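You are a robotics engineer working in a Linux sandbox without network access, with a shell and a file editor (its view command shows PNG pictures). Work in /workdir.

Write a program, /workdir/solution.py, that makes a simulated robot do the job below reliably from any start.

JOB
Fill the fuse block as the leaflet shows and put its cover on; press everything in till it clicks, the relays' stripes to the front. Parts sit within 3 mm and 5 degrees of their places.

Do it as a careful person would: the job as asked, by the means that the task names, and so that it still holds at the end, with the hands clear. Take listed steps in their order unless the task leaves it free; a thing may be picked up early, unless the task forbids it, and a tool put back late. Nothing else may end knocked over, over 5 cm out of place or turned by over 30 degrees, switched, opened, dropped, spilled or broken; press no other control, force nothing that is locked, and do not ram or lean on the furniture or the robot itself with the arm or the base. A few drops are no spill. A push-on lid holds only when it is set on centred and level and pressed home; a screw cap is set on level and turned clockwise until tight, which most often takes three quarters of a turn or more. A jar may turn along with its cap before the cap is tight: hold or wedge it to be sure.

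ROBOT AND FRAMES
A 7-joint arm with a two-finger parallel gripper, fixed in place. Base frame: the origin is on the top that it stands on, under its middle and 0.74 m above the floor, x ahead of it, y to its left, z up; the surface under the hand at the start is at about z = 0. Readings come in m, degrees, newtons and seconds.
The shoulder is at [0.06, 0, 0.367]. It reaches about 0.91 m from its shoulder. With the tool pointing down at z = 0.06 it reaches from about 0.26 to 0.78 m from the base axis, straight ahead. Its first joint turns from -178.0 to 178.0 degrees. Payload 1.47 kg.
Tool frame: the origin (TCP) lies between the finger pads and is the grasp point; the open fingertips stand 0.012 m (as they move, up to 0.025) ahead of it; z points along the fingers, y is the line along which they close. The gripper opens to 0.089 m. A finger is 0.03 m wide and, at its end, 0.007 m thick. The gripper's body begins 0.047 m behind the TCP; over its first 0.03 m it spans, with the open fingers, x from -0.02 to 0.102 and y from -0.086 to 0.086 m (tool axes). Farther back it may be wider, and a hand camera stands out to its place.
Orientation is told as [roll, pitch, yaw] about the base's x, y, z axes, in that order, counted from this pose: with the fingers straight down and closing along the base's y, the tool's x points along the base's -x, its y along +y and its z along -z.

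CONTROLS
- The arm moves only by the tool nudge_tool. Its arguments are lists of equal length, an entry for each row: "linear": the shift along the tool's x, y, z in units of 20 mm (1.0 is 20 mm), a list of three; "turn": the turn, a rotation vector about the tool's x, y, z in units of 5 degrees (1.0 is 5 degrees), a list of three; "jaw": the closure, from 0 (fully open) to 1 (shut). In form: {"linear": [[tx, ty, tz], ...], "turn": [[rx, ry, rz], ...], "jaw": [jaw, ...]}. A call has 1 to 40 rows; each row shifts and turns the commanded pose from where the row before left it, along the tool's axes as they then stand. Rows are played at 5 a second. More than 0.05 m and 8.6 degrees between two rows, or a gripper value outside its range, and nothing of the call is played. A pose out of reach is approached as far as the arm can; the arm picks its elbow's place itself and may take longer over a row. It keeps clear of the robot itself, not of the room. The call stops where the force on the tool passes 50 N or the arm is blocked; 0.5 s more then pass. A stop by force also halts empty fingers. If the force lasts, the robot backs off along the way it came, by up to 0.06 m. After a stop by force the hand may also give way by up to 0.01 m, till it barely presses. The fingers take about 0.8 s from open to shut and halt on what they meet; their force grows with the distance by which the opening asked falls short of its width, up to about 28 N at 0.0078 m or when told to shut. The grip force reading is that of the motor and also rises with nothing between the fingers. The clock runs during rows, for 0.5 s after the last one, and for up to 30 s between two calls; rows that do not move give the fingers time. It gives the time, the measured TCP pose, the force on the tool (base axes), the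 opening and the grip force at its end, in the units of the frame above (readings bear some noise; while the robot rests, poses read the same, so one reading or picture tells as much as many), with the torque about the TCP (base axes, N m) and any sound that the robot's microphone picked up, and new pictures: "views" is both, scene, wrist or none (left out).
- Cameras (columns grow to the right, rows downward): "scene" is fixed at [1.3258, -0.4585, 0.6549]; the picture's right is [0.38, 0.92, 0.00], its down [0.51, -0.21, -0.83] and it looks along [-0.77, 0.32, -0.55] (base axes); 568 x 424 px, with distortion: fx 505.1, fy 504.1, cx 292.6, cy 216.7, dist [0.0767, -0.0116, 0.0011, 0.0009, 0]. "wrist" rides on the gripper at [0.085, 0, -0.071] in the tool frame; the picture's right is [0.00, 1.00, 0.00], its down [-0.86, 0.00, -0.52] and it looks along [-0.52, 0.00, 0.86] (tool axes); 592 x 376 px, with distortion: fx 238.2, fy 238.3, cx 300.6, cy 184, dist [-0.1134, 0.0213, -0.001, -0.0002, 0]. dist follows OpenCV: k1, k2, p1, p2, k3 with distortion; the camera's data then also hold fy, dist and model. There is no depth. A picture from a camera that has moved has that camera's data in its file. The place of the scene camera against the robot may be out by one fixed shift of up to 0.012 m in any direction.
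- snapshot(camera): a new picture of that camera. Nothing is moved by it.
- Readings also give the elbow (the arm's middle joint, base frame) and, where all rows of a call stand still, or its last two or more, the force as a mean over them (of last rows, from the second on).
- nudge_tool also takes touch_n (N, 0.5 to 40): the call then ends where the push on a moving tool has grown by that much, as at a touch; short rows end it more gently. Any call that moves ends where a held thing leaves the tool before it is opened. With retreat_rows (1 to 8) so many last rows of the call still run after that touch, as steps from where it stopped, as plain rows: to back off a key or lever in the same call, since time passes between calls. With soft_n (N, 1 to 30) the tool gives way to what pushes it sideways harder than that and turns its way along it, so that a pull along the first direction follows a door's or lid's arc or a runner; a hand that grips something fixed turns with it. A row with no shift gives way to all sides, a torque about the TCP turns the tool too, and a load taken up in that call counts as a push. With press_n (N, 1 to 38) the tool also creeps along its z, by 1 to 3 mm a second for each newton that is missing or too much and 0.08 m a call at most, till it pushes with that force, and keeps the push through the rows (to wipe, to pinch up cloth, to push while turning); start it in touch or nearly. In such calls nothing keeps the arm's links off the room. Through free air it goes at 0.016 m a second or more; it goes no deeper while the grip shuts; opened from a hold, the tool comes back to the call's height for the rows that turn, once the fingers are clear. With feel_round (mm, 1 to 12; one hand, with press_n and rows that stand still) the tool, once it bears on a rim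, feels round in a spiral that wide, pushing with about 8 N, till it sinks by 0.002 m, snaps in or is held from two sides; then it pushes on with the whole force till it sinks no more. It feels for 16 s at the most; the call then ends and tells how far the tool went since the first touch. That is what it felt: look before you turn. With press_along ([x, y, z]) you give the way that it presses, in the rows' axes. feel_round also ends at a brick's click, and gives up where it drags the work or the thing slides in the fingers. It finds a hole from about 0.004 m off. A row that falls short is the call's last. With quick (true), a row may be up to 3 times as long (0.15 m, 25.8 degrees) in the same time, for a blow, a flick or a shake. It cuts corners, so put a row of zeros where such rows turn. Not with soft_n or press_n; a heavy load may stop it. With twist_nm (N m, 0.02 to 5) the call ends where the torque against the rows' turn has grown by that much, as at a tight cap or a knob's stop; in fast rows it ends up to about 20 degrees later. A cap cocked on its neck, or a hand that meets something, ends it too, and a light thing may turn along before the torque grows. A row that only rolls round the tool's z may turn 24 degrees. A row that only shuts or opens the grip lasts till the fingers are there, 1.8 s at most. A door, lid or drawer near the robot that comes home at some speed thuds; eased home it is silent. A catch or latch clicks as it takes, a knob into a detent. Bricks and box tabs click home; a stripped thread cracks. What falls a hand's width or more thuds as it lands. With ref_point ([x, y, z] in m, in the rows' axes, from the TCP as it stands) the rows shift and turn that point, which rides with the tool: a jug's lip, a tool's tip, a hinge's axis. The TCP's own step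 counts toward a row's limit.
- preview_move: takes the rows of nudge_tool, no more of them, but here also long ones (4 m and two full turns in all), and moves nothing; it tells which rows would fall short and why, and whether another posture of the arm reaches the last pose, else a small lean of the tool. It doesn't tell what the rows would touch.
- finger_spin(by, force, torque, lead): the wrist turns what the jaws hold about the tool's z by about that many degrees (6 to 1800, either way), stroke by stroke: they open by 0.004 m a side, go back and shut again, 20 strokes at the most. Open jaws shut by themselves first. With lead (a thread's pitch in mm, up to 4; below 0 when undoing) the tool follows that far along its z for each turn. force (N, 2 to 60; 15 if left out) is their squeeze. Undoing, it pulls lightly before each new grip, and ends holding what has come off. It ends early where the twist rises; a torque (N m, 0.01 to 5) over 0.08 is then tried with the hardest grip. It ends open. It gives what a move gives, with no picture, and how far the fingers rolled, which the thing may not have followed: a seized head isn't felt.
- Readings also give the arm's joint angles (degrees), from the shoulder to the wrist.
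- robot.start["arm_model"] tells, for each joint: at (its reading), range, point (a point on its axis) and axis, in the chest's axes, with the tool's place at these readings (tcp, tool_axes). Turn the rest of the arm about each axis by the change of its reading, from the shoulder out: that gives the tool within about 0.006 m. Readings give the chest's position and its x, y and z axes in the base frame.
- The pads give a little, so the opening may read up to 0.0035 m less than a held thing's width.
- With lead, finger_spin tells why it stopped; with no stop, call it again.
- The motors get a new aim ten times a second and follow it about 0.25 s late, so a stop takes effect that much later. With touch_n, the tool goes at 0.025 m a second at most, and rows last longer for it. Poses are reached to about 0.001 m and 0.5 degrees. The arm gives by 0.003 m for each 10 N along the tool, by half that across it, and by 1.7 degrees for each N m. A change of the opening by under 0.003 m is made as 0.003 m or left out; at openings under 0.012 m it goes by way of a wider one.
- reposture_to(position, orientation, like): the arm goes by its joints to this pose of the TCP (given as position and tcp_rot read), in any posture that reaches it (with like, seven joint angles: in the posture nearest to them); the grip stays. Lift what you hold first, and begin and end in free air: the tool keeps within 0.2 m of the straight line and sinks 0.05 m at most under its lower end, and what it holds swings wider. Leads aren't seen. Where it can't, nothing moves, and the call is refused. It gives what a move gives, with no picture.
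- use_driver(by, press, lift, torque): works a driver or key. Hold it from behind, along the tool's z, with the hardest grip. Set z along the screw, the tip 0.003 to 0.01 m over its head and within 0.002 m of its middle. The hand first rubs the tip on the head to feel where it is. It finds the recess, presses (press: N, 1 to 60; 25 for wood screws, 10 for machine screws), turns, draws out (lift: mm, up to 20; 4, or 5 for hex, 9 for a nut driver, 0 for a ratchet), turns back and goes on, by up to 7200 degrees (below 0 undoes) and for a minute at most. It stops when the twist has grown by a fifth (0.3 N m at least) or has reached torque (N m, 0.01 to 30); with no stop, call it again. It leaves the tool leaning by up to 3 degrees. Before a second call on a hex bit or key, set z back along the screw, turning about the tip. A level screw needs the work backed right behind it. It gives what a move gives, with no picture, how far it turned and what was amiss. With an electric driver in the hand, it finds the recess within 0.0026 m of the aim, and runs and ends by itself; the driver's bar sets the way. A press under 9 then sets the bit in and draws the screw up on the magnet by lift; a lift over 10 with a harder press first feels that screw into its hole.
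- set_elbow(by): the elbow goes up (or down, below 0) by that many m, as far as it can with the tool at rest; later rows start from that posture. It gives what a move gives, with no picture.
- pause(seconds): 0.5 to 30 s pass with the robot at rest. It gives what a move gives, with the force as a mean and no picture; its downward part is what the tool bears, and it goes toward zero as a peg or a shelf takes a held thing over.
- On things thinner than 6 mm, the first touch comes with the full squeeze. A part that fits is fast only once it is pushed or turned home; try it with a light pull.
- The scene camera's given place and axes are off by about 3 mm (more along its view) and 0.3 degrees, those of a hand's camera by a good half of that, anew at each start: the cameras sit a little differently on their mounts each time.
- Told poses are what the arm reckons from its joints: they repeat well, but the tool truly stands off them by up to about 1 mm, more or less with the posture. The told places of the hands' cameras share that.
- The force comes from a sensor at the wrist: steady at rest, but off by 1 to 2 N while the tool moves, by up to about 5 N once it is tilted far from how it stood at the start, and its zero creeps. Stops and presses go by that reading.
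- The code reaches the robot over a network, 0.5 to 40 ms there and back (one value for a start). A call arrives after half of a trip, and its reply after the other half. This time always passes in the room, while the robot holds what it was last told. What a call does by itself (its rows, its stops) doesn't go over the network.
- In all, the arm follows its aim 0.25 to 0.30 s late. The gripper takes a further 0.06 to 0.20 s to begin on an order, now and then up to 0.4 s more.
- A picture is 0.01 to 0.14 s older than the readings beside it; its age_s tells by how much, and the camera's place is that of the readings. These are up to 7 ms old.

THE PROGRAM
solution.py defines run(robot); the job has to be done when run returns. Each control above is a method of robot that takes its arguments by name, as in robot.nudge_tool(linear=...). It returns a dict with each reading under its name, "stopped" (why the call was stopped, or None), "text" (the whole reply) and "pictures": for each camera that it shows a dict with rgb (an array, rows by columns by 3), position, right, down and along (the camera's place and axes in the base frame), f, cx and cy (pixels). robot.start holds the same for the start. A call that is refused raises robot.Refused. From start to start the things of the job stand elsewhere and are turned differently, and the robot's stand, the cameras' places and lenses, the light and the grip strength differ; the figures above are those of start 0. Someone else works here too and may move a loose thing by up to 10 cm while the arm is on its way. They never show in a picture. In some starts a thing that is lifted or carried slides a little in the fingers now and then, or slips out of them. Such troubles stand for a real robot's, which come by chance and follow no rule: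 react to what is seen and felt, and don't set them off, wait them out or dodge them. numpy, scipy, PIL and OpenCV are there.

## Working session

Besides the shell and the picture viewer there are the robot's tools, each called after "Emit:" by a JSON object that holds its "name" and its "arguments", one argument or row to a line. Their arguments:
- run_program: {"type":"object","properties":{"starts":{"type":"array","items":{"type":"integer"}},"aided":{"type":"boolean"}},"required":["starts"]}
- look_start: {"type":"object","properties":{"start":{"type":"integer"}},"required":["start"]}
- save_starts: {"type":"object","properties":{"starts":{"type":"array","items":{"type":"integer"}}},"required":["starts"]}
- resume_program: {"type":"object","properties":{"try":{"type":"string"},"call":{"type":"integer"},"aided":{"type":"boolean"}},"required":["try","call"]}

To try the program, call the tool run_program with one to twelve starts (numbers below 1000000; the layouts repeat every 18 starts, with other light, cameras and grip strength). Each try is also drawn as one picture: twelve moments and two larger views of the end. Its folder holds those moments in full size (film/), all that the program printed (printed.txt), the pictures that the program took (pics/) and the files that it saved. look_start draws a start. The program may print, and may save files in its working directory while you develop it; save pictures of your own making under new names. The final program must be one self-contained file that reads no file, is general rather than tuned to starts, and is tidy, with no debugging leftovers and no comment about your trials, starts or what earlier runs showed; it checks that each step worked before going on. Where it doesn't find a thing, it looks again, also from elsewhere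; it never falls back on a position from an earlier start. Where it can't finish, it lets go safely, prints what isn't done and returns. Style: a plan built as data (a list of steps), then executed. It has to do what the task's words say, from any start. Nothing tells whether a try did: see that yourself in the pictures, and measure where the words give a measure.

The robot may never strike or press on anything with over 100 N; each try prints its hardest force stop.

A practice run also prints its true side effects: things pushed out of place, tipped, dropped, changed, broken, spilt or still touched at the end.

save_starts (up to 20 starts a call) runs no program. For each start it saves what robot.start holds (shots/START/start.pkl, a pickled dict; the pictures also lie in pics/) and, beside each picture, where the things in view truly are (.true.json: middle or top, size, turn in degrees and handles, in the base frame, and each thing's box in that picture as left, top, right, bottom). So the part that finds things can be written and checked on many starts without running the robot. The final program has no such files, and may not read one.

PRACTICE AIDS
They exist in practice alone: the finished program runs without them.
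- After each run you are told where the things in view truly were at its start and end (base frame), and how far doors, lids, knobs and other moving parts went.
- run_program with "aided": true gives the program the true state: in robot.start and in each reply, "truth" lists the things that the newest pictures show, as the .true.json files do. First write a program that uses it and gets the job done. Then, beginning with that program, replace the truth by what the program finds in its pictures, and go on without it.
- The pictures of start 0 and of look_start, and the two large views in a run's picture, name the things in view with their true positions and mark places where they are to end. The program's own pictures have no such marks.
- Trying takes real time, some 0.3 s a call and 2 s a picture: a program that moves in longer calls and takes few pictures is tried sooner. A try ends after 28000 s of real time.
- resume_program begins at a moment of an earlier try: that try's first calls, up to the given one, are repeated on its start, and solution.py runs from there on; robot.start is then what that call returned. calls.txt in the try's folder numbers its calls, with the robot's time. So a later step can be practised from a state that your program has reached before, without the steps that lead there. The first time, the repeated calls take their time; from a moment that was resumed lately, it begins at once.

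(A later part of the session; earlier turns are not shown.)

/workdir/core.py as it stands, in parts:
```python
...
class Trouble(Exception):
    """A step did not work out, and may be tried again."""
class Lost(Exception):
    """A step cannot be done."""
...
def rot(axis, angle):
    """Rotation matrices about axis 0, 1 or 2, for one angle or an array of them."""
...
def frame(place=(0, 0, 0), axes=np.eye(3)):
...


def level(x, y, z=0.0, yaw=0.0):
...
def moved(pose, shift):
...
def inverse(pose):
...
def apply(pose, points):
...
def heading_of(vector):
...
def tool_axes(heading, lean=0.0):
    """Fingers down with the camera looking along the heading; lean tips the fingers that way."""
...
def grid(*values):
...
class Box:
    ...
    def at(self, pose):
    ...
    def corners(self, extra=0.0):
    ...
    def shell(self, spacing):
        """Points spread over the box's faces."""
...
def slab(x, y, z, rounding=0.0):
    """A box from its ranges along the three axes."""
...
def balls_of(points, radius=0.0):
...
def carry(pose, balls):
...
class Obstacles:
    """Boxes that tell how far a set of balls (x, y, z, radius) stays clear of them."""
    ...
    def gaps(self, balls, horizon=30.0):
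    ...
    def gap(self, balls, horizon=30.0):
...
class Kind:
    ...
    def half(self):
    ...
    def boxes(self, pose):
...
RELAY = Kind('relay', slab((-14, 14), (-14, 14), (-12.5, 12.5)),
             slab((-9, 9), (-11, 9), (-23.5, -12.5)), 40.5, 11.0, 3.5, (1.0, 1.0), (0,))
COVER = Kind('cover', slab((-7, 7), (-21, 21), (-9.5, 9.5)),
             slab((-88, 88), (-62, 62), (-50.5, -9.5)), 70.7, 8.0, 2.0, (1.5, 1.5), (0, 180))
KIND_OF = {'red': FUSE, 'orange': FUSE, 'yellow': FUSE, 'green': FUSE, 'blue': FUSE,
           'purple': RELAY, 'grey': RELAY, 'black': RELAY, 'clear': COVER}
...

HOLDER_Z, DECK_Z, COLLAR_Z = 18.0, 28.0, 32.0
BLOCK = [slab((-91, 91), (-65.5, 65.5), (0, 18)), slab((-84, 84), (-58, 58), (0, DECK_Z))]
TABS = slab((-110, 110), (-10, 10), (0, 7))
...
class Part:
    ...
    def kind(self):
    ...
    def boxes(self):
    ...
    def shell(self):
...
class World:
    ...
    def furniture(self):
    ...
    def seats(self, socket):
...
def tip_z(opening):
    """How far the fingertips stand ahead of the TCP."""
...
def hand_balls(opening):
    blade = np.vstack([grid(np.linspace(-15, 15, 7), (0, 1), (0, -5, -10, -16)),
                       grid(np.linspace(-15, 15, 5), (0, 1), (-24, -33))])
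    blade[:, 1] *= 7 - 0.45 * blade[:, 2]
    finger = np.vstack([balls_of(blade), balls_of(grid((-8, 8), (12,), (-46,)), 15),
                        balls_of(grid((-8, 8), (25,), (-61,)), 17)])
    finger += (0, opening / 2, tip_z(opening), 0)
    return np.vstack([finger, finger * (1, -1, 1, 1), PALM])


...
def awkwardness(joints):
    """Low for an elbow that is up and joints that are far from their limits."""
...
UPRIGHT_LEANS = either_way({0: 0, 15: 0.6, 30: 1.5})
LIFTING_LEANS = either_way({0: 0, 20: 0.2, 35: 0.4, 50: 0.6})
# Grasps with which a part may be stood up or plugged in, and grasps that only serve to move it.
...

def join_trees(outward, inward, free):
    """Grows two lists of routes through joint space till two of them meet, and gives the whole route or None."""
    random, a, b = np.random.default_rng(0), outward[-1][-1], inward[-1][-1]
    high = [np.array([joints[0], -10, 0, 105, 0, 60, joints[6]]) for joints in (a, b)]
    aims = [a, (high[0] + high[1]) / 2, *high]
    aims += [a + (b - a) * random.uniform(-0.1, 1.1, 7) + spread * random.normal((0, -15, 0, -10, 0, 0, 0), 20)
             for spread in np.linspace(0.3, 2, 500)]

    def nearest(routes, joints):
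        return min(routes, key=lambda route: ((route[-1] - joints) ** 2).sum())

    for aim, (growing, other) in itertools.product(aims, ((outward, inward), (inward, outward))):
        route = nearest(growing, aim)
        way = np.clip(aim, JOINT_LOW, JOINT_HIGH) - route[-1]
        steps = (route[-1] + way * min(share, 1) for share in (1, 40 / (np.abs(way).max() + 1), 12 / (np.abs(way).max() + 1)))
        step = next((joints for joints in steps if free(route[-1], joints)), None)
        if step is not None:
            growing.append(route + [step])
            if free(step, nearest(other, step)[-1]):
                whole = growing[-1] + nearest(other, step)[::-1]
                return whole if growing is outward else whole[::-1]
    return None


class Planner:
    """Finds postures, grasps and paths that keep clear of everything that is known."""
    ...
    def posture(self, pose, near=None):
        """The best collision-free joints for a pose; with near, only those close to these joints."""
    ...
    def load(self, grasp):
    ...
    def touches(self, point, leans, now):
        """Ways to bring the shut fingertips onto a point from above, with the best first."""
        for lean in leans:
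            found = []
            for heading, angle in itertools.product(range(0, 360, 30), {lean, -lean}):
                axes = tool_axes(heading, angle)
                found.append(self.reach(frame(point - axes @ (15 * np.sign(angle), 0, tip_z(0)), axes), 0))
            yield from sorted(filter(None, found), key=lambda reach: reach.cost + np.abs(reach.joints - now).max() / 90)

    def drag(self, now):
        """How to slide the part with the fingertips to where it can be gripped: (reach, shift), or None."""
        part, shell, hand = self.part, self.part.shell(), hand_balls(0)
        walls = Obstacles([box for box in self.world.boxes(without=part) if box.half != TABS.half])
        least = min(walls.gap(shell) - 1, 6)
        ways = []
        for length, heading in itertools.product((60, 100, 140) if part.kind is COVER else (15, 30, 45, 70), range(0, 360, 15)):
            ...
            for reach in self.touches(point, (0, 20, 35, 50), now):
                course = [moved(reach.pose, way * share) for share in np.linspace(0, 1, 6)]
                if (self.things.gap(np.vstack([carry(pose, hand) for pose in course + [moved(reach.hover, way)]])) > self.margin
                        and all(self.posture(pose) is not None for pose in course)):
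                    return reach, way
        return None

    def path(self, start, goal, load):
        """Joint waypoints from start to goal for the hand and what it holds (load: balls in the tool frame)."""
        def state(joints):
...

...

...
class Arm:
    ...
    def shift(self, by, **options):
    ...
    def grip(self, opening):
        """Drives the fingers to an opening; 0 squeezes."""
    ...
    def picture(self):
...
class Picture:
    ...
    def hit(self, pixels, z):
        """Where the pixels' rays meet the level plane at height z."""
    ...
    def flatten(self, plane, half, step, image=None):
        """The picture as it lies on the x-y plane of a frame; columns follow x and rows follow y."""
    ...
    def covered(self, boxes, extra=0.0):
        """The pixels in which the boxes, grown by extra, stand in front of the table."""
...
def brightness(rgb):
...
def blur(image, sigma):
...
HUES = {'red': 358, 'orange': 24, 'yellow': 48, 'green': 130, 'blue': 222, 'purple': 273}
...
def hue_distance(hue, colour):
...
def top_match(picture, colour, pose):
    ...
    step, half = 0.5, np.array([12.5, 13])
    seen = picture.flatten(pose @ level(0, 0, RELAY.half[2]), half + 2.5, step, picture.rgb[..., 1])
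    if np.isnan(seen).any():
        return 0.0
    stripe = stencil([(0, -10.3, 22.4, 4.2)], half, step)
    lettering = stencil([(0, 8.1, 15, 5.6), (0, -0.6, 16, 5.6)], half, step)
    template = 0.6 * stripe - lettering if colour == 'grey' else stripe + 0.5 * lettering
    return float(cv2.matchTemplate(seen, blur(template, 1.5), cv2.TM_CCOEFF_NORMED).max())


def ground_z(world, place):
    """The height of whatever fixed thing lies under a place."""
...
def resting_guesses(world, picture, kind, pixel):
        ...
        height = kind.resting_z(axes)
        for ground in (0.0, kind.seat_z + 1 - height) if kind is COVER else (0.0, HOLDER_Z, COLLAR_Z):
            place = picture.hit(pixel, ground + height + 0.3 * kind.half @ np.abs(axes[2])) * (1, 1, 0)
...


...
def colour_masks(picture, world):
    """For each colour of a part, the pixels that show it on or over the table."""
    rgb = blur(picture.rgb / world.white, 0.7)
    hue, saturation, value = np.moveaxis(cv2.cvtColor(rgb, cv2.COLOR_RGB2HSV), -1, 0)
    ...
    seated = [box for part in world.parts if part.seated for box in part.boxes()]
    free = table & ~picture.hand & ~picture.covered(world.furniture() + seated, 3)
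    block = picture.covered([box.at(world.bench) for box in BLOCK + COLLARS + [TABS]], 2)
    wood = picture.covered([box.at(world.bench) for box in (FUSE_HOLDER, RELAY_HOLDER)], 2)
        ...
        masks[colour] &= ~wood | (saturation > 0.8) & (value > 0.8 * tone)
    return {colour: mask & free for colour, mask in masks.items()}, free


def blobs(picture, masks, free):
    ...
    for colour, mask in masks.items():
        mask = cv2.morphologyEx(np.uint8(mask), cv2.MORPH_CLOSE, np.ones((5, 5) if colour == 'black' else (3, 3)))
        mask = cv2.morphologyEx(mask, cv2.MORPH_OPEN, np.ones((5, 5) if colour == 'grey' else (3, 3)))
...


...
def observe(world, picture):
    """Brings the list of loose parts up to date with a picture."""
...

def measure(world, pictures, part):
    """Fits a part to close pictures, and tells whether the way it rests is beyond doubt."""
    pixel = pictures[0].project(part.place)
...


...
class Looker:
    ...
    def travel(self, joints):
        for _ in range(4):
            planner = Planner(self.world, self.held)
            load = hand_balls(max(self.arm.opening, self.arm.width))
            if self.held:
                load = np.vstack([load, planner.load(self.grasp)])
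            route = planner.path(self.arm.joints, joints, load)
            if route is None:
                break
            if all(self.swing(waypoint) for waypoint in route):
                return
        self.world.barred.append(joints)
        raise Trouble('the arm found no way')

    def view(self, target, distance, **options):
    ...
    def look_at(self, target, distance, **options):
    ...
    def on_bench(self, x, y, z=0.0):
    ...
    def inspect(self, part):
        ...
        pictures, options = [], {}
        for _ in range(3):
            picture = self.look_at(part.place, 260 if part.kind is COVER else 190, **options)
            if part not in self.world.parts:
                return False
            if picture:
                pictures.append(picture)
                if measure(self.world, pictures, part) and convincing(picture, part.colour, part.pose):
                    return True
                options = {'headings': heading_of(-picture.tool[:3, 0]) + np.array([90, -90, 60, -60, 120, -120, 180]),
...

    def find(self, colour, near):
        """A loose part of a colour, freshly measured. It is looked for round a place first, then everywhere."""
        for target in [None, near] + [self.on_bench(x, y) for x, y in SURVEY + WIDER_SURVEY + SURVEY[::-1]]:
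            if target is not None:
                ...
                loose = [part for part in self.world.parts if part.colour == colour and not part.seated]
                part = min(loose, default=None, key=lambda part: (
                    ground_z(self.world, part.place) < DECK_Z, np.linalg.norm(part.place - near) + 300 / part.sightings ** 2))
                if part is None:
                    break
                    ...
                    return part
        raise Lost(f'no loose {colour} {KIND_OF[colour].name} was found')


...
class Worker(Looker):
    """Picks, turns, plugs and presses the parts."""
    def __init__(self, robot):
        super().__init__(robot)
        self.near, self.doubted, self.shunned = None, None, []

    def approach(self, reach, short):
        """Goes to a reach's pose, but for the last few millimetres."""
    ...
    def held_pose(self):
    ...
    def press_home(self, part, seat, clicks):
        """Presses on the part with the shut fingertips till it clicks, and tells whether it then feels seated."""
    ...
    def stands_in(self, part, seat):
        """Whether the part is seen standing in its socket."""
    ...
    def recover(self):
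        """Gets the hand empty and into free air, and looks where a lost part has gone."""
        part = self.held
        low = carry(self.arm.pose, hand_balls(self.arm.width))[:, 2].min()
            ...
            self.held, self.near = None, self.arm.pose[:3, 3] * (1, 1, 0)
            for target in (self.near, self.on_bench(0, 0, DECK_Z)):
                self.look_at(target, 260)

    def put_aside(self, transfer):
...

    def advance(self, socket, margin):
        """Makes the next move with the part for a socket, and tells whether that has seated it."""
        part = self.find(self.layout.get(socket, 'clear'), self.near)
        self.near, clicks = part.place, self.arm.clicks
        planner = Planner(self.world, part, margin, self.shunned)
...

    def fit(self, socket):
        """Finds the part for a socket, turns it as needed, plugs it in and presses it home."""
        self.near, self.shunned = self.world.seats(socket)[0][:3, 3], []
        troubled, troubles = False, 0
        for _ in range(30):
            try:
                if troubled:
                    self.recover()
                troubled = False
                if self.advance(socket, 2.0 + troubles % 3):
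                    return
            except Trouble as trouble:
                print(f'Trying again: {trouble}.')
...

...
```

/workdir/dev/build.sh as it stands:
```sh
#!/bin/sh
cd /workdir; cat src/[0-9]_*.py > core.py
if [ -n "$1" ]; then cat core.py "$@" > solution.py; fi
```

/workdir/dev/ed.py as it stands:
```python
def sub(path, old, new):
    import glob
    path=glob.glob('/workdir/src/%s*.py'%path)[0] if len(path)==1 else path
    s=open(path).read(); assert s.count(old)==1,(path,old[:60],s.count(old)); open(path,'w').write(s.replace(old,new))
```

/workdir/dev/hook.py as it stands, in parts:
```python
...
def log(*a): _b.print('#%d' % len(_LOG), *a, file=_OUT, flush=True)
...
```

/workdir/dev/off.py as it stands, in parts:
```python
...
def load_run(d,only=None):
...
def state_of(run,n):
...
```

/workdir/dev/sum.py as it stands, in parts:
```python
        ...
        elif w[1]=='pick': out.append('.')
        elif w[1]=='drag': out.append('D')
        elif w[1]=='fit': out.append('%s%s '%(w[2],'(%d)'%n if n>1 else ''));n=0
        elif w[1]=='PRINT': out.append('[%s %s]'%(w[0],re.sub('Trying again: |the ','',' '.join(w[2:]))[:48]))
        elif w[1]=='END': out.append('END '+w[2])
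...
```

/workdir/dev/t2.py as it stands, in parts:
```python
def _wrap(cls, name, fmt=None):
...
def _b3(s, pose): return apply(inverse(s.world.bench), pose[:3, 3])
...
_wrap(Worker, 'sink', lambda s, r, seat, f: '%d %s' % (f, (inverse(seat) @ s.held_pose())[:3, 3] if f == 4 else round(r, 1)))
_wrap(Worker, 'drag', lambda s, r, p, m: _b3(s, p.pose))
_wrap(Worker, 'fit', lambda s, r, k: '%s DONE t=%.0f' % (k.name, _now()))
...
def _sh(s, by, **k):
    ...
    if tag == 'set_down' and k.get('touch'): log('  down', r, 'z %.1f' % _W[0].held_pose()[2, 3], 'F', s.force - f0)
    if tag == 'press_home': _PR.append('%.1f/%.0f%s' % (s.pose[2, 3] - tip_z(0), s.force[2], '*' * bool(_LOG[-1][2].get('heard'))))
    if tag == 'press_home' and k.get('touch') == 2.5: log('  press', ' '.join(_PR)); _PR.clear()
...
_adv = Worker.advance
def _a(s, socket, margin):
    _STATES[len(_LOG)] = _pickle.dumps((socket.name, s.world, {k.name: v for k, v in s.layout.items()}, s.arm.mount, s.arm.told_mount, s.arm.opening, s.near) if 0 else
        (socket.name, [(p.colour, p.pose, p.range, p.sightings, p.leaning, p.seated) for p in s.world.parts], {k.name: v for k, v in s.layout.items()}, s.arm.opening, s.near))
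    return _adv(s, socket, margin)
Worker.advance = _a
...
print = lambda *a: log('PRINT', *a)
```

```bash
cd /workdir/dev; cat > e11.py <<'E'
from ed import sub
sub('6','''    seen = picture.flatten(pose @ level(0, 0, RELAY.half[2]), half + 2.5, step, picture.rgb[..., 1])
    if np.isnan(seen).any():
        return 0.0
''','''    seen = picture.flatten(pose @ level(0, 0, RELAY.half[2]), half + 2.5, step)
    tone = np.median(seen, axis=(0, 1))
    if np.isnan(seen).any() or colour not in HUES and np.ptp(tone) > 0.33 * tone.max() + 6:
        return 0.0
''')
sub('6','''cv2.matchTemplate(seen, blur(template, 1.5)''','''cv2.matchTemplate(seen[..., 1], blur(template, 1.5)''')
# --- strays
sub('6','''else (0.0, HOLDER_Z, COLLAR_Z):''','''else (0.0, HOLDER_Z):''')
sub('6','''    """For each colour of a part, the pixels that show it on or over the table."""
''','''    """For each colour of a part, the pixels that show it on the table; and the pixels that may show a loose part."""
''')
sub('6','''    free = table & ~picture.hand & ~picture.covered(world.furniture() + seated, 3)
''','''    table &= ~picture.hand & ~picture.covered(world.furniture(), 3)
    free = table & ~picture.covered(seated, 3)
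''')
sub('6','''    return {colour: mask & free for colour, mask in masks.items()}, free
''','''    return {colour: mask & table for colour, mask in masks.items()}, free
''')
sub('6','''        mask = cv2.morphologyEx(np.uint8(mask), cv2.MORPH_CLOSE,''','''        mask = cv2.morphologyEx(np.uint8(mask & free), cv2.MORPH_CLOSE,''')
sub('6','''def measure(world, pictures, part):
''','''def stray_patch(world, picture, colour):
    """Points on a part of a colour that lies on the block, or rests in a way that was not recognised; or None."""
    masks, free = colour_masks(picture, world)
    block = picture.covered([box.at(world.bench) for box in BLOCK[1:]], -1) & free
    if not masks or colour not in HUES and block.sum() < 500:
        return None
    if colour in HUES:
        alike = [part for part in world.parts if part.colour in HUES and hue_distance(HUES[part.colour], colour) < 35]
        mask = masks[colour] & ~picture.covered([box for part in alike for box in part.boxes()], 2.5)
    else:
        light = blur(brightness(picture.rgb), 0.7)
        contrast = np.log((light + 5) / (np.median(light[block]) + 5))
        mask = block & (contrast > 0.7 if colour == 'grey' else contrast < -0.45)
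    size = 3 if colour in HUES else 9
    count, labels = cv2.connectedComponents(cv2.morphologyEx(np.uint8(mask), cv2.MORPH_OPEN, np.ones((size, size))))
    best, most = None, 70.0
    for label in range(1, count):
        pixels = np.argwhere(labels == label)[:, ::-1]
        on_block = ground_z(world, picture.hit(pixels.mean(0), STRAY_Z)) >= DECK_Z
        points = picture.hit(pixels, STRAY_Z if on_block else 10)
        sight = picture.eye - points.mean(0)
        area = len(points) * sight[2] ** 2 / picture.focal.prod()
        if area > most and sight[2] > 0.75 * np.linalg.norm(sight) and np.ptp(points, axis=0).max() < 50:
            best, most = points[::1 + len(points) // 60], area
    return best


def measure(world, pictures, part):
''')
sub('2','''HOLDER_Z, DECK_Z, COLLAR_Z = 18.0, 28.0, 32.0
''','''HOLDER_Z, DECK_Z, COLLAR_Z, STRAY_Z = 18.0, 28.0, 32.0, 45.0
''')
sub('7','''                part = min(loose, default=None, key=lambda part: (
                    ground_z(self.world, part.place) < DECK_Z, np.linalg.norm(part.place - near) + 300 / part.sightings ** 2))
''','''                part = min(loose, default=None, key=lambda part: np.linalg.norm(part.place - near) + 300 / part.sightings ** 2)
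''')
sub('3','''                axes = tool_axes(heading, angle)
                found.append(self.reach(frame(point - axes @ (15 * np.sign(angle), 0, tip_z(0)), axes), 0))
''','''                found.append(self.reach(tips_on(point, heading, angle), 0))
''')
sub('3','''def join_trees(''','''def tips_on(point, heading, lean):
    """The tool's pose with the lowest edge of the shut fingertips on a point."""
    axes = tool_axes(heading, lean)
    return frame(point - axes @ (15 * np.sign(lean), 0, tip_z(0)), axes)


def join_trees(''')
sub('3','''    def path(self, start, goal, load):
''','''    def stroke(self, points, tried):
        """How to push what lies at the points onto open table with the shut fingertips: (reach, shift), or None.

        tried: the directions of earlier strokes.
        """
        bench, middle, hand = self.world.bench, points.mean(0), hand_balls(0)
        on_block = middle[2] > DECK_Z
        heights = np.arange(34, 57, 2.5) if on_block else (13, 4)[len(tried) % 2] + np.arange(0, 10, 3)
        choices = []
        for turn in range(0, 360, 90 if on_block else 45):
            axes = bench[:3, :3] @ rot(2, turn)
            low, high = ((points - middle) @ axes).min(0), ((points - middle) @ axes).max(0)
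            edge = (BLOCK[0].at(bench).corners() - middle) @ axes[:, 0]
            end = edge.max() + 5 if on_block else low[0] + 15
            course = points + np.linspace(10, end - low[0] + 20, 12)[:, None, None] * axes[:, 0] - Z * 6
            jam = (self.things.gaps(balls_of(course.reshape(-1, 3))).reshape(12, -1) < 0).any(0).mean()
            toll = 3 * jam + end / 150 + 1.2 * sum(way @ axes[:, 0] > 0.8 * np.linalg.norm(way) for way in tried)
            stray = Obstacles([slab((low[0], high[0]), (low[1], high[1]), (-20, 12)).at(frame(middle, axes))])
            for (twist, lean), back, side, height in itertools.product(
                    STROKE_ATTITUDES, (40, 30, 20, 12), np.arange(low[1] - 3, high[1] + 3, 2.5), heights):
                start = middle * (1, 1, 0) + axes @ (low[0] - back, side, height)
                cost = toll + (height - heights[0]) / 10 + abs(side) / 15 + abs(lean) / 100 - back / 60 - 0.2 * (twist % 180 > 0)
                choices.append((cost, start, heading_of(axes[:, 0]) + twist, lean, axes[:, 0] * (end - low[0] + back), stray))
        for _, start, heading, lean, way, stray in sorted(choices, key=lambda choice: choice[0]):
            pose = tips_on(start, heading, lean)
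            balls = carry(pose, hand)
            shares = np.linspace(0, 1, 2 + int(np.linalg.norm(way) / 6))
            if stray.gap(balls) < 2 or any(self.things.gap(balls + (*way * share, 0)) < 1.2 for share in shares):
                continue
            reach = self.reach(pose, 0, margin=1.2)
            if reach and self.can_follow(reach, way):
                return reach, way
        return None

    def can_follow(self, reach, way):
        """Whether the arm can go on from a reach along a way, and draw back there."""
        joints = reach.joints
        for pose in [moved(reach.pose, way * share) for share in np.linspace(0, 1, 6)] + [moved(reach.hover, way)]:
            joints = self.posture(pose, near=joints)
            if joints is None or self.things.gap(carry(pose, hand_balls(0))) < 1.2:
                return False
        return True

    def path(self, start, goal, load):
''')
sub('3','''                course = [moved(reach.pose, way * share) for share in np.linspace(0, 1, 6)]
                if (self.things.gap(np.vstack([carry(pose, hand) for pose in course + [moved(reach.hover, way)]])) > self.margin
                        and all(self.posture(pose) is not None for pose in course)):
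                    return reach, way
''','''                if self.can_follow(reach, way):
                    return reach, way
''')
sub('3','''        part, shell, hand = self.part, self.part.shell(), hand_balls(0)
''','''        part, shell = self.part, self.part.shell()
''')
sub('3','''LIFTING_LEANS =''','''STROKE_ATTITUDES = [(twist, lean) for twist in (0, 90, 180, 270) for lean in (0, 30, -30)]
LIFTING_LEANS =''')
E
python e11.py; cd ..; dev/build.sh; cat > dev/q4.py <<'E'
from off import *
D=load_run('runs/018_start33',lambda e:e['n'] in (151,153))
_,w,sock,col=state_of('018_start33',156)
_,w2,_,_=state_of('018_start33',541)
for p in D['pictures']:
    for c in ('green','grey','black','purple','blue','orange','yellow','red'):
        observe(w,p);pts=stray_patch(w,p,c)
        if pts is None: continue
        B=inverse(w.bench);print(p.n,c,apply(B,pts).min(0),apply(B,pts).max(0))
        for ww in (w,w2):
          tried=[]
          for k in range(2):
            t=time.time();s=Planner(ww).stroke(pts,tried)
            if s is None: print('  none',time.time()-t);break
            r,way=s;tried.append(way);print('  ',apply(B@r.pose,(0,0,tip_z(0))),B[:3,:3]@r.pose[:3,2],B[:3,:3]@r.pose[:3,1],way@w.bench[:3,:3],'%.1fs'%(time.time()-t))
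E
python dev/q4.py
```

```text
151 green [-37.6  13.8  45.1] [-22.   42.1  45.1]
   [-26.5 -26.2  44.1] [ 0.  0. -1.] [-1. -0.  0.] [-0.  96.7  0. ] 1.7s
   [-20.1  82.1  51.6] [ 0.5 -0.  -0.9] [0. 1. 0.] [  -0.  -152.6    0. ] 1.2s
   [-29.  -26.2  51.6] [ 0.  0. -1.] [-1. -0.  0.] [-0.  96.7  0. ] 1.0s
   [-29.  -26.2  51.6] [ 0.  0. -1.] [-1. -0.  0.] [-0.  96.7  0. ] 1.3s
151 black [17.7 24.6 45.1] [35.4 51.3 45.1]
   [27.2 91.3 39.1] [ 0.  0. -1.] [ 1. -0.  0.] [  -0.  -161.8    0. ] 1.0s
   [ 25.9 -15.4  46.6] [ 0.  0. -1.] [-1. -0.  0.] [-0.  85.9  0. ] 1.2s
   [ 25.9 -15.4  51.6] [ 0.  0. -1.] [-1. -0.  0.] [-0.  85.9  0. ] 1.0s
   [ 25.9 -15.4  51.6] [ 0.  0. -1.] [-1. -0.  0.] [-0.  85.9  0. ] 1.3s
153 green [-35.9  16.7  45.1] [-22.7  41.   45.1]
   [-27.2 -23.3  39.1] [ 0.  0. -1.] [-1. -0.  0.] [ 0.  93.8  0. ] 0.5s
   [-26.4  81.   44.1] [ 0.  0. -1.] [ 1. -0.  0.] [  -0.  -151.5    0. ] 0.8s
   [-29.7 -23.3  51.6] [ 0.  0. -1.] [-1. -0.  0.] [ 0.  93.8  0. ] 1.0s
   [-29.7 -23.3  51.6] [ 0.  0. -1.] [-1. -0.  0.] [ 0.  93.8  0. ] 1.1s
153 black [17.8 27.5 45.1] [33.5 52.3 45.1]
   [ 26.5 -12.5  44.1] [ 0.  0. -1.] [-1. -0.  0.] [-0. 83.  0.] 1.0s
   [27.3 92.3 44.1] [ 0.  0. -1.] [ 1. -0.  0.] [  -0.  -162.8    0. ] 1.2s
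   [ 26.5 -12.5  51.6] [ 0.  0. -1.] [-1. -0.  0.] [-0. 83.  0.] 0.9s
   [ 26.5 -12.5  51.6] [ 0.  0. -1.] [-1. -0.  0.] [-0. 83.  0.] 1.1s
```

```bash
cd /workdir/dev; cat > e12.py <<'E'
from ed import sub
sub('2','''    blade = np.vstack([grid(np.linspace(-15, 15, 7), (0, 1), (0, -5, -10, -16)),
                       grid(np.linspace(-15, 15, 5), (0, 1), (-24, -33))])
''','''    blade = np.vstack([grid(np.linspace(-15, 15, 7), (0,), (0, -7, -15, -24, -33)),
                       grid(np.linspace(-15, 15, 7), (1,), (0, -3, -6, -9, -12, -15, -19, -24, -29, -34))])
''')
sub('6','''        if area > most and sight[2] > 0.75 * np.linalg.norm(sight) and np.ptp(points, axis=0).max() < 50:
''','''        if area > most and sight[2] > 0.75 * np.linalg.norm(sight) and (on_block or np.ptp(points, axis=0).max() < 45):
''')
sub('8','''        """Gets the hand empty and into free air, and looks where a lost part has gone."""
''','''        """Gets the hand empty and into free air."""
''')
sub('8','''            for target in (self.near, self.on_bench(0, 0, DECK_Z)):
                self.look_at(target, 260)
''','''
    def find_stray(self, colour, target):
        """Points on a part round a place that cannot be gripped as it lies, seen from straight above; or None."""
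        points = None
        for distance in (260, 200):
            picture = self.look_at(target, distance)
            known = colour not in HUES and any(part.colour == colour and not part.seated for part in self.world.parts)
            points = stray_patch(self.world, picture, colour) if picture and not known else None
            if points is None:
                break
            target = points.mean(0)
        return points

    def free_stray(self, colour):
        """Pushes a part that has fallen on the block, or on its edge, to where it lies flat on the table."""
        for target in (self.near * (1, 1, 0), self.on_bench(0, 0, DECK_Z)):
            for _ in range(5):
                points = self.find_stray(colour, target)
                plan = None if points is None else Planner(self.world).stroke(points, self.strokes)
                if plan is None:
                    break
                reach, way = plan
                self.strokes.append(way)
                self.arm.grip(0)
                self.approach(reach, 0)
                if self.arm.shift(way, step=2, touch=9):
                    self.arm.shift(-3 * way / np.linalg.norm(way))
                self.near = target = self.arm.pose[:3, 3] * (1, 1, 0)
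                self.arm.shift(reach.hover[:3, 3] - reach.pose[:3, 3], step=12)
''')
sub('8','''        for _ in range(3):
            if not self.stands_in(part, seat):
                raise Trouble(f'the {part.name} does not stand in its socket')
            if self.press_home(part, seat, clicks):
                part.pose, part.seated = seat, True
                return
        raise Trouble(f'the {part.name} did not click home')
''','''        for _ in range(4):
            if not self.stands_in(part, seat):
                self.world.parts.remove(part)
                raise Trouble(f'the {part.name} does not stand in its socket')
            try:
                if self.press_home(part, seat, clicks):
                    part.pose, part.seated = seat, True
                    return
            except Trouble as trouble:
                print(f'Trying again: {trouble}.')
                self.recover()
        raise Lost(f'the {part.name} does not click home')
''')
sub('8','''    def advance(self, socket, margin):
        """Makes the next move with the part for a socket, and tells whether that has seated it."""
        part = self.find(self.layout.get(socket, 'clear'), self.near)
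''','''    def advance(self, socket, part, margin):
        """Makes the next move with the part for a socket, and tells whether that has seated it."""
''')
sub('8','''        self.near, self.shunned = self.world.seats(socket)[0][:3, 3], []
        troubled, troubles = False, 0
        for _ in range(30):
            try:
                if troubled:
                    self.recover()
                troubled = False
                if self.advance(socket, 2.0 + troubles % 3):
                    return
''','''        colour = self.layout.get(socket, 'clear')
        self.near, self.shunned, self.strokes = self.world.seats(socket)[0][:3, 3], [], []
        troubled, troubles, searches = False, 0, 0
        for _ in range(30):
            try:
                if troubled:
                    self.recover()
                    if socket.kind is not COVER:
                        self.free_stray(colour)
                troubled, part = False, self.find(colour, self.near)
                if part is None:
                    searches += 1
                    raise (Trouble if searches < 4 else Lost)(f'no loose {colour} {socket.kind.name} was found')
                if self.advance(socket, part, 2.0 + troubles % 3):
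                    return
''')
sub('8','''        self.near, self.doubted, self.shunned = None, None, []
''','''        self.near, self.doubted, self.shunned, self.strokes = None, None, [], []
''')
sub('7','''        """A loose part of a colour, freshly measured. It is looked for round a place first, then everywhere."""
''','''        """A loose part of a colour, freshly measured, or None. It is sought round a place first, then everywhere."""
''')
sub('7','''        raise Lost(f'no loose {colour} {KIND_OF[colour].name} was found')
''','''        return None
''')
sub('/workdir/dev/t2.py','''def _a(s, socket, margin):''','''def _a(s, socket, part, margin):''')
sub('/workdir/dev/t2.py','''    return _adv(s, socket, margin)''','''    return _adv(s, socket, part, margin)''')
sub('/workdir/dev/t2.py','''_wrap(Worker, 'drag',''','''_wrap(Worker, 'find_stray', lambda s, r, c, t: None if r is None else '%s %s %s' % (c, apply(inverse(s.world.bench), r).min(0), apply(inverse(s.world.bench), r).max(0)))
_wrap(Worker, 'free_stray')
_stroke = Planner.stroke
def _sk(s, pts, tried):
    r = _stroke(s, pts, tried); B = inverse(s.world.bench)
    log('stroke', r and '%s z%s y%s way %s' % (apply(B @ r[0].pose, (0, 0, tip_z(0))), B[:3, :3] @ r[0].pose[:3, 2], B[:3, :3] @ r[0].pose[:3, 1], B[:3, :3] @ r[1]))
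    return r
Planner.stroke = _sk
_wrap(Worker, 'drag',''')
sub('/workdir/dev/t2.py','''    if tag == 'press_home': _PR''','''    if tag == 'free_stray' and k.get('touch'): log('  swept', 'STOPPED' * r, apply(inverse(_W[0].world.bench), s.pose[:3, 3]), 'F', s.force - f0)
    if tag == 'press_home': _PR''')
sub('/workdir/dev/sum.py','''        elif w[1]=='drag': out.append('D')''','''        elif w[1]=='drag': out.append('D')
        elif w[1]=='swept': out.append('S!' if 'STOPPED' in l else 'S')
        elif w[1]=='DROP': out.append('<%s>'%w[0])''')
sub('/workdir/dev/sum.py','''        elif w[1]=='PRINT': out''','''        elif w[1]=='PRINT' and 'test drop' in l: pass
        elif w[1]=='PRINT': out''')
E
python e12.py; cat > t3.py <<'E'

# ======== drops each part once over the block
_rng = np.random.default_rng(int(abs(_time.time() * 1000)) % 100000); _dropped = set(); _now_socket = [None]
_adv2 = Worker.advance
def _a2(s, socket, part, margin):
    _now_socket[0] = socket; return _adv2(s, socket, part, margin)
Worker.advance = _a2
_pick2 = Worker.pick
def _p2(s, part, t):
    _pick2(s, part, t)
    k = _now_socket[0]
    if k in _dropped: return
    P = Planner(s.world, part); load = np.vstack([hand_balls(s.arm.width), P.load(s.grasp)])
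    for i in range(40):
        axes = rot(2, _rng.uniform(-40, 40)) @ (t.pick if _rng.random() < .6 else t.put).pose[:3, :3]
        pose = frame(s.on_bench(_rng.uniform(-85, 85), _rng.uniform(-60, 60), 100), axes)
        b = carry(pose, load); pose = moved(pose, Z * (_rng.uniform(70, 110) - (b[:, 2] - b[:, 3]).min()))
        j = P.posture(pose)
        if j is not None and awkwardness(j) < 2 and P.everything.gap(carry(pose, load)) > 15: break
    else: return
    s.travel(j); _dropped.add(k)
    s.arm.grip(s.arm.width + 10); s.arm.grip(0)
    log('DROP', part.name, _b3(s, s.held_pose()))
    raise Trouble('test drop')
Worker.pick = _p2
E
cd ..; dev/build.sh dev/hook.py dev/t2.py dev/t3.py; python dev/q4.py | head -8; (python dev/p2.py 0 1 2 3 4 5 6 7 8 > /tmp/a.txt & python dev/p2.py 9 10 11 12 13 14 15 16 17 > /tmp/b.txt; wait; cat /tmp/a.txt /tmp/b.txt | grep "DRAG\|FAIL" | cut -c1-150)
```

```text
151 green [-37.6  13.8  45.1] [-22.   42.1  45.1]
   [-26.5 -26.2  44.1] [ 0.  0. -1.] [-1. -0.  0.] [-0.  96.7  0. ] 2.3s
   [-20.1  82.1  51.6] [ 0.5 -0.  -0.9] [0. 1. 0.] [  -0.  -152.6    0. ] 1.7s
   [-29.  -26.2  51.6] [ 0.  0. -1.] [-1. -0.  0.] [-0.  96.7  0. ] 1.4s
   [-29.  -26.2  51.6] [ 0.  0. -1.] [-1. -0.  0.] [-0.  96.7  0. ] 1.7s
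151 black [17.7 24.6 45.1] [35.4 51.3 45.1]
   [ 25.9 -15.4  46.6] [ 0.  0. -1.] [-1. -0.  0.] [-0.  85.9  0. ] 2.3s
   [27.2 91.3 44.1] [ 0.  0. -1.] [ 1. -0.  0.] [  -0.  -161.8    0. ] 1.3s
0 0 2s F3[-343  124]DRAG[15.  0.] lean35[w34 l35 c1.2/0.6/0.0 ly]
0 180 3s F3[-341  136]DRAG[15.  0.] lean35[w34 l35 c1.2/0.6/0.0 ly]
1 0 3s F2[113  56]DRAG[ 0. 30.] lean-0[w29 l20 c0.6/0.7/0.0 ly] block[356 -17]DRAG[ 36.2 135.2] lean20
1 180 5s F2[122  47]DRAG[ 0. 15.] lean-0[w34 l-20 c1.4/0.4/0.0 ly] block[356 -17]DRAG[ 36.2 135.2] lean20
2 0 2s block[356 -10]DRAG[ -70.  -121.2] lean-35
2 180 3s block[356 -10]DRAG[ -70.  -121.2] lean-35
3 0 1s F2[-337   49]DRAG[15.  0.] lean35[w34 l35 c1.2/0.6/0.0 ly]
3 180 2s F2[-331   39]DRAG[15.  0.] lean20[w29 l-50 c0.8/0.6/0.1 ly]
7 0 1s F8[-297  -47]DRAG[-21.2 -21.2] lean35
7 180 1s F8[-293  -35]DRAG[-21.2 -21.2] lean35[w29 l35 c0.4/0.6/0.0 ly]
8 0 1s F5[-337   30]DRAG[15.  0.] lean35 block[ 333 -162]DRAG[-140.    0.] lean-35
8 180 1s F5[-345   20]DRAG[15.  0.] lean35[w34 l20 c1.0/0.8/0.0 ly] block[ 333 -162]DRAG[-140.    0.] lean-35
11 0 4s F2[-240  231]DRAG[-13.    7.5] lean-20[w29 l-20 c0.2/0.0/0.1 ly]
11 180 4s F2[-248  241]DRAG[-10.6  10.6] lean-20[w29 l20 c0.3/0.0/0.3 ly]
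13 0 2s block[354  21]DRAG[-30.  52.] lean-35
13 180 2s block[354  21]DRAG[-30.  52.] lean-35
14 0 3s block[345 -15]DRAG[ 36.2 135.2] lean20
14 180 2s block[345 -15]DRAG[ 36.2 135.2] lean20
15 0 2s F6[-116  -27]DRAG[-18.1 -67.6] lean-0
15 180 2s F6[-110  -16]DRAG[-18.1 -67.6] lean-0[w29 l0 c0.0/0.0/0.0 ly]
16 0 1s block[344  72]DRAG[-52.  30.] lean-35
16 180 1s block[344  72]DRAG[-52.  30.] lean-35
```

Emit:
{"name": "run_program", "arguments": {
  "starts": [4,7,9,10,15,17],
  "aided": true
}}

```text
start 4: the program ran to its end; ended at 826 s after 495 calls; force stops 1, the hardest at 50 N; side effects: none; picture: runs/019_start4/film.png
truly, at the start (base frame, m): blade fuse middle [0.392, -0.425, 0.004], turned 19.0 degrees; blade fuse middle [0.23, -0.591, 0.004], turned -46.0 degrees; blade fuse middle [0.256, -0.314, 0.004], turned 10.0 degrees; blade fuse middle [0.13, -0.492, 0.004], turned -69.0 degrees; blade fuse middle [0.041, -0.407, 0.004], turned 121.0 degrees; blade fuse middle [-0.086, -0.296, 0.004], turned 65.0 degrees; blade fuse middle [0.008, -0.238, 0.004], turned -87.0 degrees; blade fuse middle [0.257, -0.136, 0.004], turned 127.0 degrees; plug-in relay middle [0.225, -0.693, 0.014], turned -77.0 degrees; plug-in relay middle [0.436, -0.518, 0.025], turned -45.0 degrees; plug-in relay middle [0.393, -0.562, 0.025], turned -45.0 degrees; fuse cover middle [0.466, -0.686, 0.03], turned -117.0 degrees; leaflet middle [0.494, -0.273, 0.133], turned -45.0 degrees
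truly, at the end (base frame, m): blade fuse middle [0.201, -0.422, 0.032], turned 135.0 degrees; blade fuse middle [0.23, -0.45, 0.032], turned 135.0 degrees; blade fuse middle [0.36, -0.333, 0.004], turned -38.0 degrees; blade fuse middle [0.148, -0.568, 0.004], turned -32.0 degrees; blade fuse middle [0.041, -0.407, 0.004], turned 121.0 degrees; blade fuse middle [-0.086, -0.296, 0.004], turned 65.0 degrees; blade fuse middle [0.008, -0.238, 0.004], turned -87.0 degrees; blade fuse middle [0.257, -0.136, 0.004], turned 127.0 degrees; plug-in relay middle [0.235, -0.396, 0.035], turned -44.0 degrees; plug-in relay middle [0.273, -0.434, 0.035], turned -45.0 degrees; plug-in relay middle [0.311, -0.472, 0.035], turned -45.0 degrees; fuse cover middle [0.466, -0.686, 0.03], turned -117.0 degrees; leaflet middle [0.494, -0.273, 0.133], turned -45.0 degrees

start 7: the program ran to its end; ended at 587 s after 326 calls; force stops 1, the hardest at 50 N; side effects: none; picture: runs/019_start7/film.png
truly, at the start (base frame, m): blade fuse middle [0.499, 0.017, 0.004], turned -114.0 degrees; blade fuse middle [0.325, -0.127, 0.004], turned 89.0 degrees; blade fuse middle [0.336, -0.34, 0.004], turned 71.0 degrees; blade fuse middle [0.461, -0.221, 0.004], turned -179.0 degrees; blade fuse middle [0.239, -0.296, 0.004], turned -27.0 degrees; blade fuse middle [0.536, -0.243, 0.004], turned -77.0 degrees; blade fuse middle [0.36, -0.244, 0.004], turned 85.0 degrees; blade fuse middle [0.155, -0.141, 0.004], turned -16.0 degrees; plug-in relay middle [0.625, -0.132, 0.025], turned 0.0 degrees; plug-in relay middle [0.625, -0.008, 0.025], turned 0.0 degrees; plug-in relay middle [0.625, -0.07, 0.025], turned 0.0 degrees; fuse cover middle [0.788, -0.232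, 0.03], turned 103.0 degrees
truly, at the end (base frame, m): blade fuse middle [0.39, -0.106, 0.033], turned 0.0 degrees; blade fuse middle [0.573, -0.121, 0.007], turned -49.0 degrees; blade fuse middle [0.336, -0.34, 0.004], turned 71.0 degrees; blade fuse middle [0.461, -0.221, 0.004], turned -179.0 degrees; blade fuse middle [0.189, -0.361, 0.004], turned -30.0 degrees; blade fuse middle [0.536, -0.243, 0.004], turned -77.0 degrees; blade fuse middle [0.36, -0.244, 0.004], turned 85.0 degrees; blade fuse middle [0.155, -0.141, 0.004], turned -16.0 degrees; plug-in relay middle [0.396, -0.064, 0.035], turned 0.0 degrees; plug-in relay middle [0.45, -0.064, 0.036], turned 0.0 degrees; plug-in relay middle [0.504, -0.064, 0.035], turned 0.0 degrees; fuse cover middle [0.788, -0.232, 0.03], turned 103.0 degrees; leaflet middle [0.412, 0.186, 0.133], turned 4.0 degrees

start 9: the program ran to its end; ended at 1636 s after 977 calls; force stops 0; side effects: none; picture: runs/019_start9/film.png
truly, at the start (base frame, m): blade fuse middle [0.555, 0.19, 0.004], turned -30.0 degrees; blade fuse middle [0.314, 0.057, 0.004], turned 152.0 degrees; blade fuse middle [0.176, -0.151, 0.004], turned 33.0 degrees; blade fuse middle [0.326, -0.111, 0.004], turned 11.0 degrees; blade fuse middle [0.367, 0.178, 0.004], turned -22.0 degrees; blade fuse middle [0.382, -0.09, 0.004], turned 56.0 degrees; blade fuse middle [0.273, 0.195, 0.004], turned -59.0 degrees; blade fuse middle [0.473, -0.08, 0.004], turned 76.0 degrees; plug-in relay middle [0.551, -0.088, 0.014], turned 174.0 degrees; plug-in relay middle [0.625, 0.142, 0.025], turned 0.0 degrees; plug-in relay middle [0.625, 0.08, 0.025], turned 0.0 degrees; fuse cover middle [0.82, 0.139, 0.03], turned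 32.0 degrees; leaflet middle [0.486, 0.345, 0.133], turned 0.0 degrees
truly, at the end (base frame, m): blade fuse middle [0.555, 0.19, 0.004], turned -30.0 degrees; blade fuse middle [0.43, 0.044, 0.032], turned 0.0 degrees; blade fuse middle [0.176, -0.151, 0.004], turned 33.0 degrees; blade fuse middle [0.403, 0.162, 0.004], turned 90.0 degrees; blade fuse middle [0.367, 0.178, 0.004], turned -22.0 degrees; blade fuse middle [0.47, 0.044, 0.033], turned 180.0 degrees; blade fuse middle [0.273, 0.195, 0.004], turned -59.0 degrees; blade fuse middle [0.39, 0.044, 0.032], turned -180.0 degrees; plug-in relay middle [0.396, 0.086, 0.035], turned 0.0 degrees; plug-in relay middle [0.45, 0.086, 0.035], turned 0.0 degrees; plug-in relay middle [0.504, 0.086, 0.035], turned 0.0 degrees; fuse cover middle [0.82, 0.139, 0.03], turned 32.0 degrees; leaflet middle [0.486, 0.345, 0.133], turned 0.0 degrees

start 10: the program ran to its end; ended at 480 s after 303 calls; force stops 0; side effects: none; picture: runs/019_start10/film.png
truly, at the start (base frame, m): blade fuse middle [0.447, -0.071, 0.004], turned -77.0 degrees; blade fuse middle [0.402, 0.335, 0.004], turned 72.0 degrees; blade fuse middle [0.399, 0.193, 0.004], turned 50.0 degrees; blade fuse middle [0.682, 0.266, 0.004], turned 98.0 degrees; blade fuse middle [0.49, 0.004, 0.004], turned 149.0 degrees; blade fuse middle [0.609, 0.042, 0.004], turned -54.0 degrees; blade fuse middle [0.481, 0.333, 0.004], turned -150.0 degrees; blade fuse middle [0.277, 0.068, 0.004], turned -110.0 degrees; plug-in relay middle [0.278, -0.03, 0.025], turned -135.0 degrees; plug-in relay middle [0.41, -0.147, 0.014], turned 24.0 degrees; plug-in relay middle [0.322, -0.074, 0.025], turned -135.0 degrees; fuse cover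 middle [0.206, -0.239, 0.03], turned 142.0 degrees
truly, at the end (base frame, m): blade fuse middle [0.447, -0.071, 0.004], turned -77.0 degrees; blade fuse middle [0.402, 0.335, 0.004], turned 72.0 degrees; blade fuse middle [0.399, 0.193, 0.004], turned 50.0 degrees; blade fuse middle [0.682, 0.266, 0.004], turned 98.0 degrees; blade fuse middle [0.49, 0.004, 0.004], turned 149.0 degrees; blade fuse middle [0.609, 0.042, 0.004], turned -54.0 degrees; blade fuse middle [0.481, 0.333, 0.004], turned -150.0 degrees; blade fuse middle [0.307, 0.136, 0.004], turned -125.0 degrees; plug-in relay middle [0.488, 0.084, 0.035], turned -135.0 degrees; plug-in relay middle [0.14, -0.013, 0.014], turned 49.0 degrees; plug-in relay middle [0.322, -0.074, 0.025], turned -135.0 degrees; fuse cover middle [0.206, -0.239, 0.03], turned 142.0 degrees; leaflet middle [0.678, -0.091, 0.133], turned -138.0 degrees

start 15: the program ran to its end; ended at 88 s after 47 calls; force stops 0; side effects: none; picture: runs/019_start15/film.png
truly, at the start (base frame, m): blade fuse middle [0.328, -0.266, 0.004], turned -35.0 degrees; blade fuse middle [0.25, -0.253, 0.004], turned -136.0 degrees; blade fuse middle [-0.071, -0.265, 0.004], turned -108.0 degrees; blade fuse middle [0.056, -0.375, 0.004], turned 104.0 degrees; blade fuse middle [0.269, -0.202, 0.004], turned 145.0 degrees; blade fuse middle [0.153, -0.324, 0.005], turned -76.0 degrees; blade fuse middle [0.219, -0.104, 0.004], turned -51.0 degrees; blade fuse middle [0.05, -0.464, 0.004], turned -71.0 degrees; plug-in relay middle [0.205, -0.54, 0.014], turned 146.0 degrees; plug-in relay middle [0.436, -0.447, 0.025], turned -45.0 degrees; plug-in relay middle [0.393, -0.491, 0.025], turned -45.0 degrees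; fuse cover middle [0.489, -0.651, 0.03], turned -69.0 degrees; leaflet middle [0.515, -0.25, 0.133], turned -47.0 degrees
truly, at the end (base frame, m): blade fuse middle [0.328, -0.266, 0.004], turned -35.0 degrees; blade fuse middle [0.25, -0.253, 0.004], turned -136.0 degrees; blade fuse middle [-0.071, -0.265, 0.004], turned -108.0 degrees; blade fuse middle [0.056, -0.375, 0.004], turned 104.0 degrees; blade fuse middle [0.269, -0.202, 0.004], turned 145.0 degrees; blade fuse middle [0.153, -0.324, 0.005], turned -76.0 degrees; blade fuse middle [0.219, -0.104, 0.004], turned -51.0 degrees; blade fuse middle [0.05, -0.464, 0.004], turned -71.0 degrees; plug-in relay middle [0.36, -0.452, 0.018], turned -52.0 degrees; plug-in relay middle [0.436, -0.447, 0.025], turned -45.0 degrees; plug-in relay middle [0.393, -0.491, 0.025], turned -45.0 degrees; fuse cover middle [0.489, -0.651, 0.03], turned -69.0 degrees; leaflet middle [0.515, -0.25, 0.133], turned -47.0 degrees

start 17: the program ran to its end; ended at 292 s after 206 calls; force stops 0; side effects: none; picture: runs/019_start17/film.png
truly, at the start (base frame, m): blade fuse middle [0.05, 0.439, 0.004], turned 109.0 degrees; blade fuse middle [0.393, 0.447, 0.004], turned -72.0 degrees; blade fuse middle [0.322, 0.382, 0.004], turned -134.0 degrees; blade fuse middle [0.245, 0.63, 0.004], turned -35.0 degrees; blade fuse middle [0.254, 0.544, 0.004], turned -104.0 degrees; blade fuse middle [0.371, 0.306, 0.004], turned -160.0 degrees; blade fuse middle [0.165, 0.589, 0.004], turned 172.0 degrees; blade fuse middle [0.42, 0.529, 0.004], turned 172.0 degrees; plug-in relay middle [0.218, 0.075, 0.025], turned -90.0 degrees; plug-in relay middle [0.342, 0.075, 0.025], turned -90.0 degrees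; plug-in relay middle [0.28, 0.075, 0.025], turned -90.0 degrees; fuse cover middle [0.34, -0.136, 0.03], turned -172.0 degrees; leaflet middle [0.526, 0.269, 0.133], turned -90.0 degrees
truly, at the end (base frame, m): blade fuse middle [0.05, 0.439, 0.004], turned 109.0 degrees; blade fuse middle [0.393, 0.447, 0.004], turned -72.0 degrees; blade fuse middle [0.322, 0.382, 0.004], turned -134.0 degrees; blade fuse middle [0.245, 0.63, 0.004], turned -35.0 degrees; blade fuse middle [0.254, 0.544, 0.004], turned -104.0 degrees; blade fuse middle [0.371, 0.306, 0.004], turned -160.0 degrees; blade fuse middle [0.165, 0.589, 0.004], turned 172.0 degrees; blade fuse middle [0.42, 0.529, 0.004], turned 172.0 degrees; plug-in relay middle [0.053, 0.201, 0.014], turned -45.0 degrees; plug-in relay middle [0.342, 0.075, 0.025], turned -90.0 degrees; plug-in relay middle [0.28, 0.075, 0.025], turned -90.0 degrees; fuse cover middle [0.34, -0.136, 0.03], turned -172.0 degrees; leaflet middle [0.526, 0.269, 0.133], turned -90.0 degrees
```

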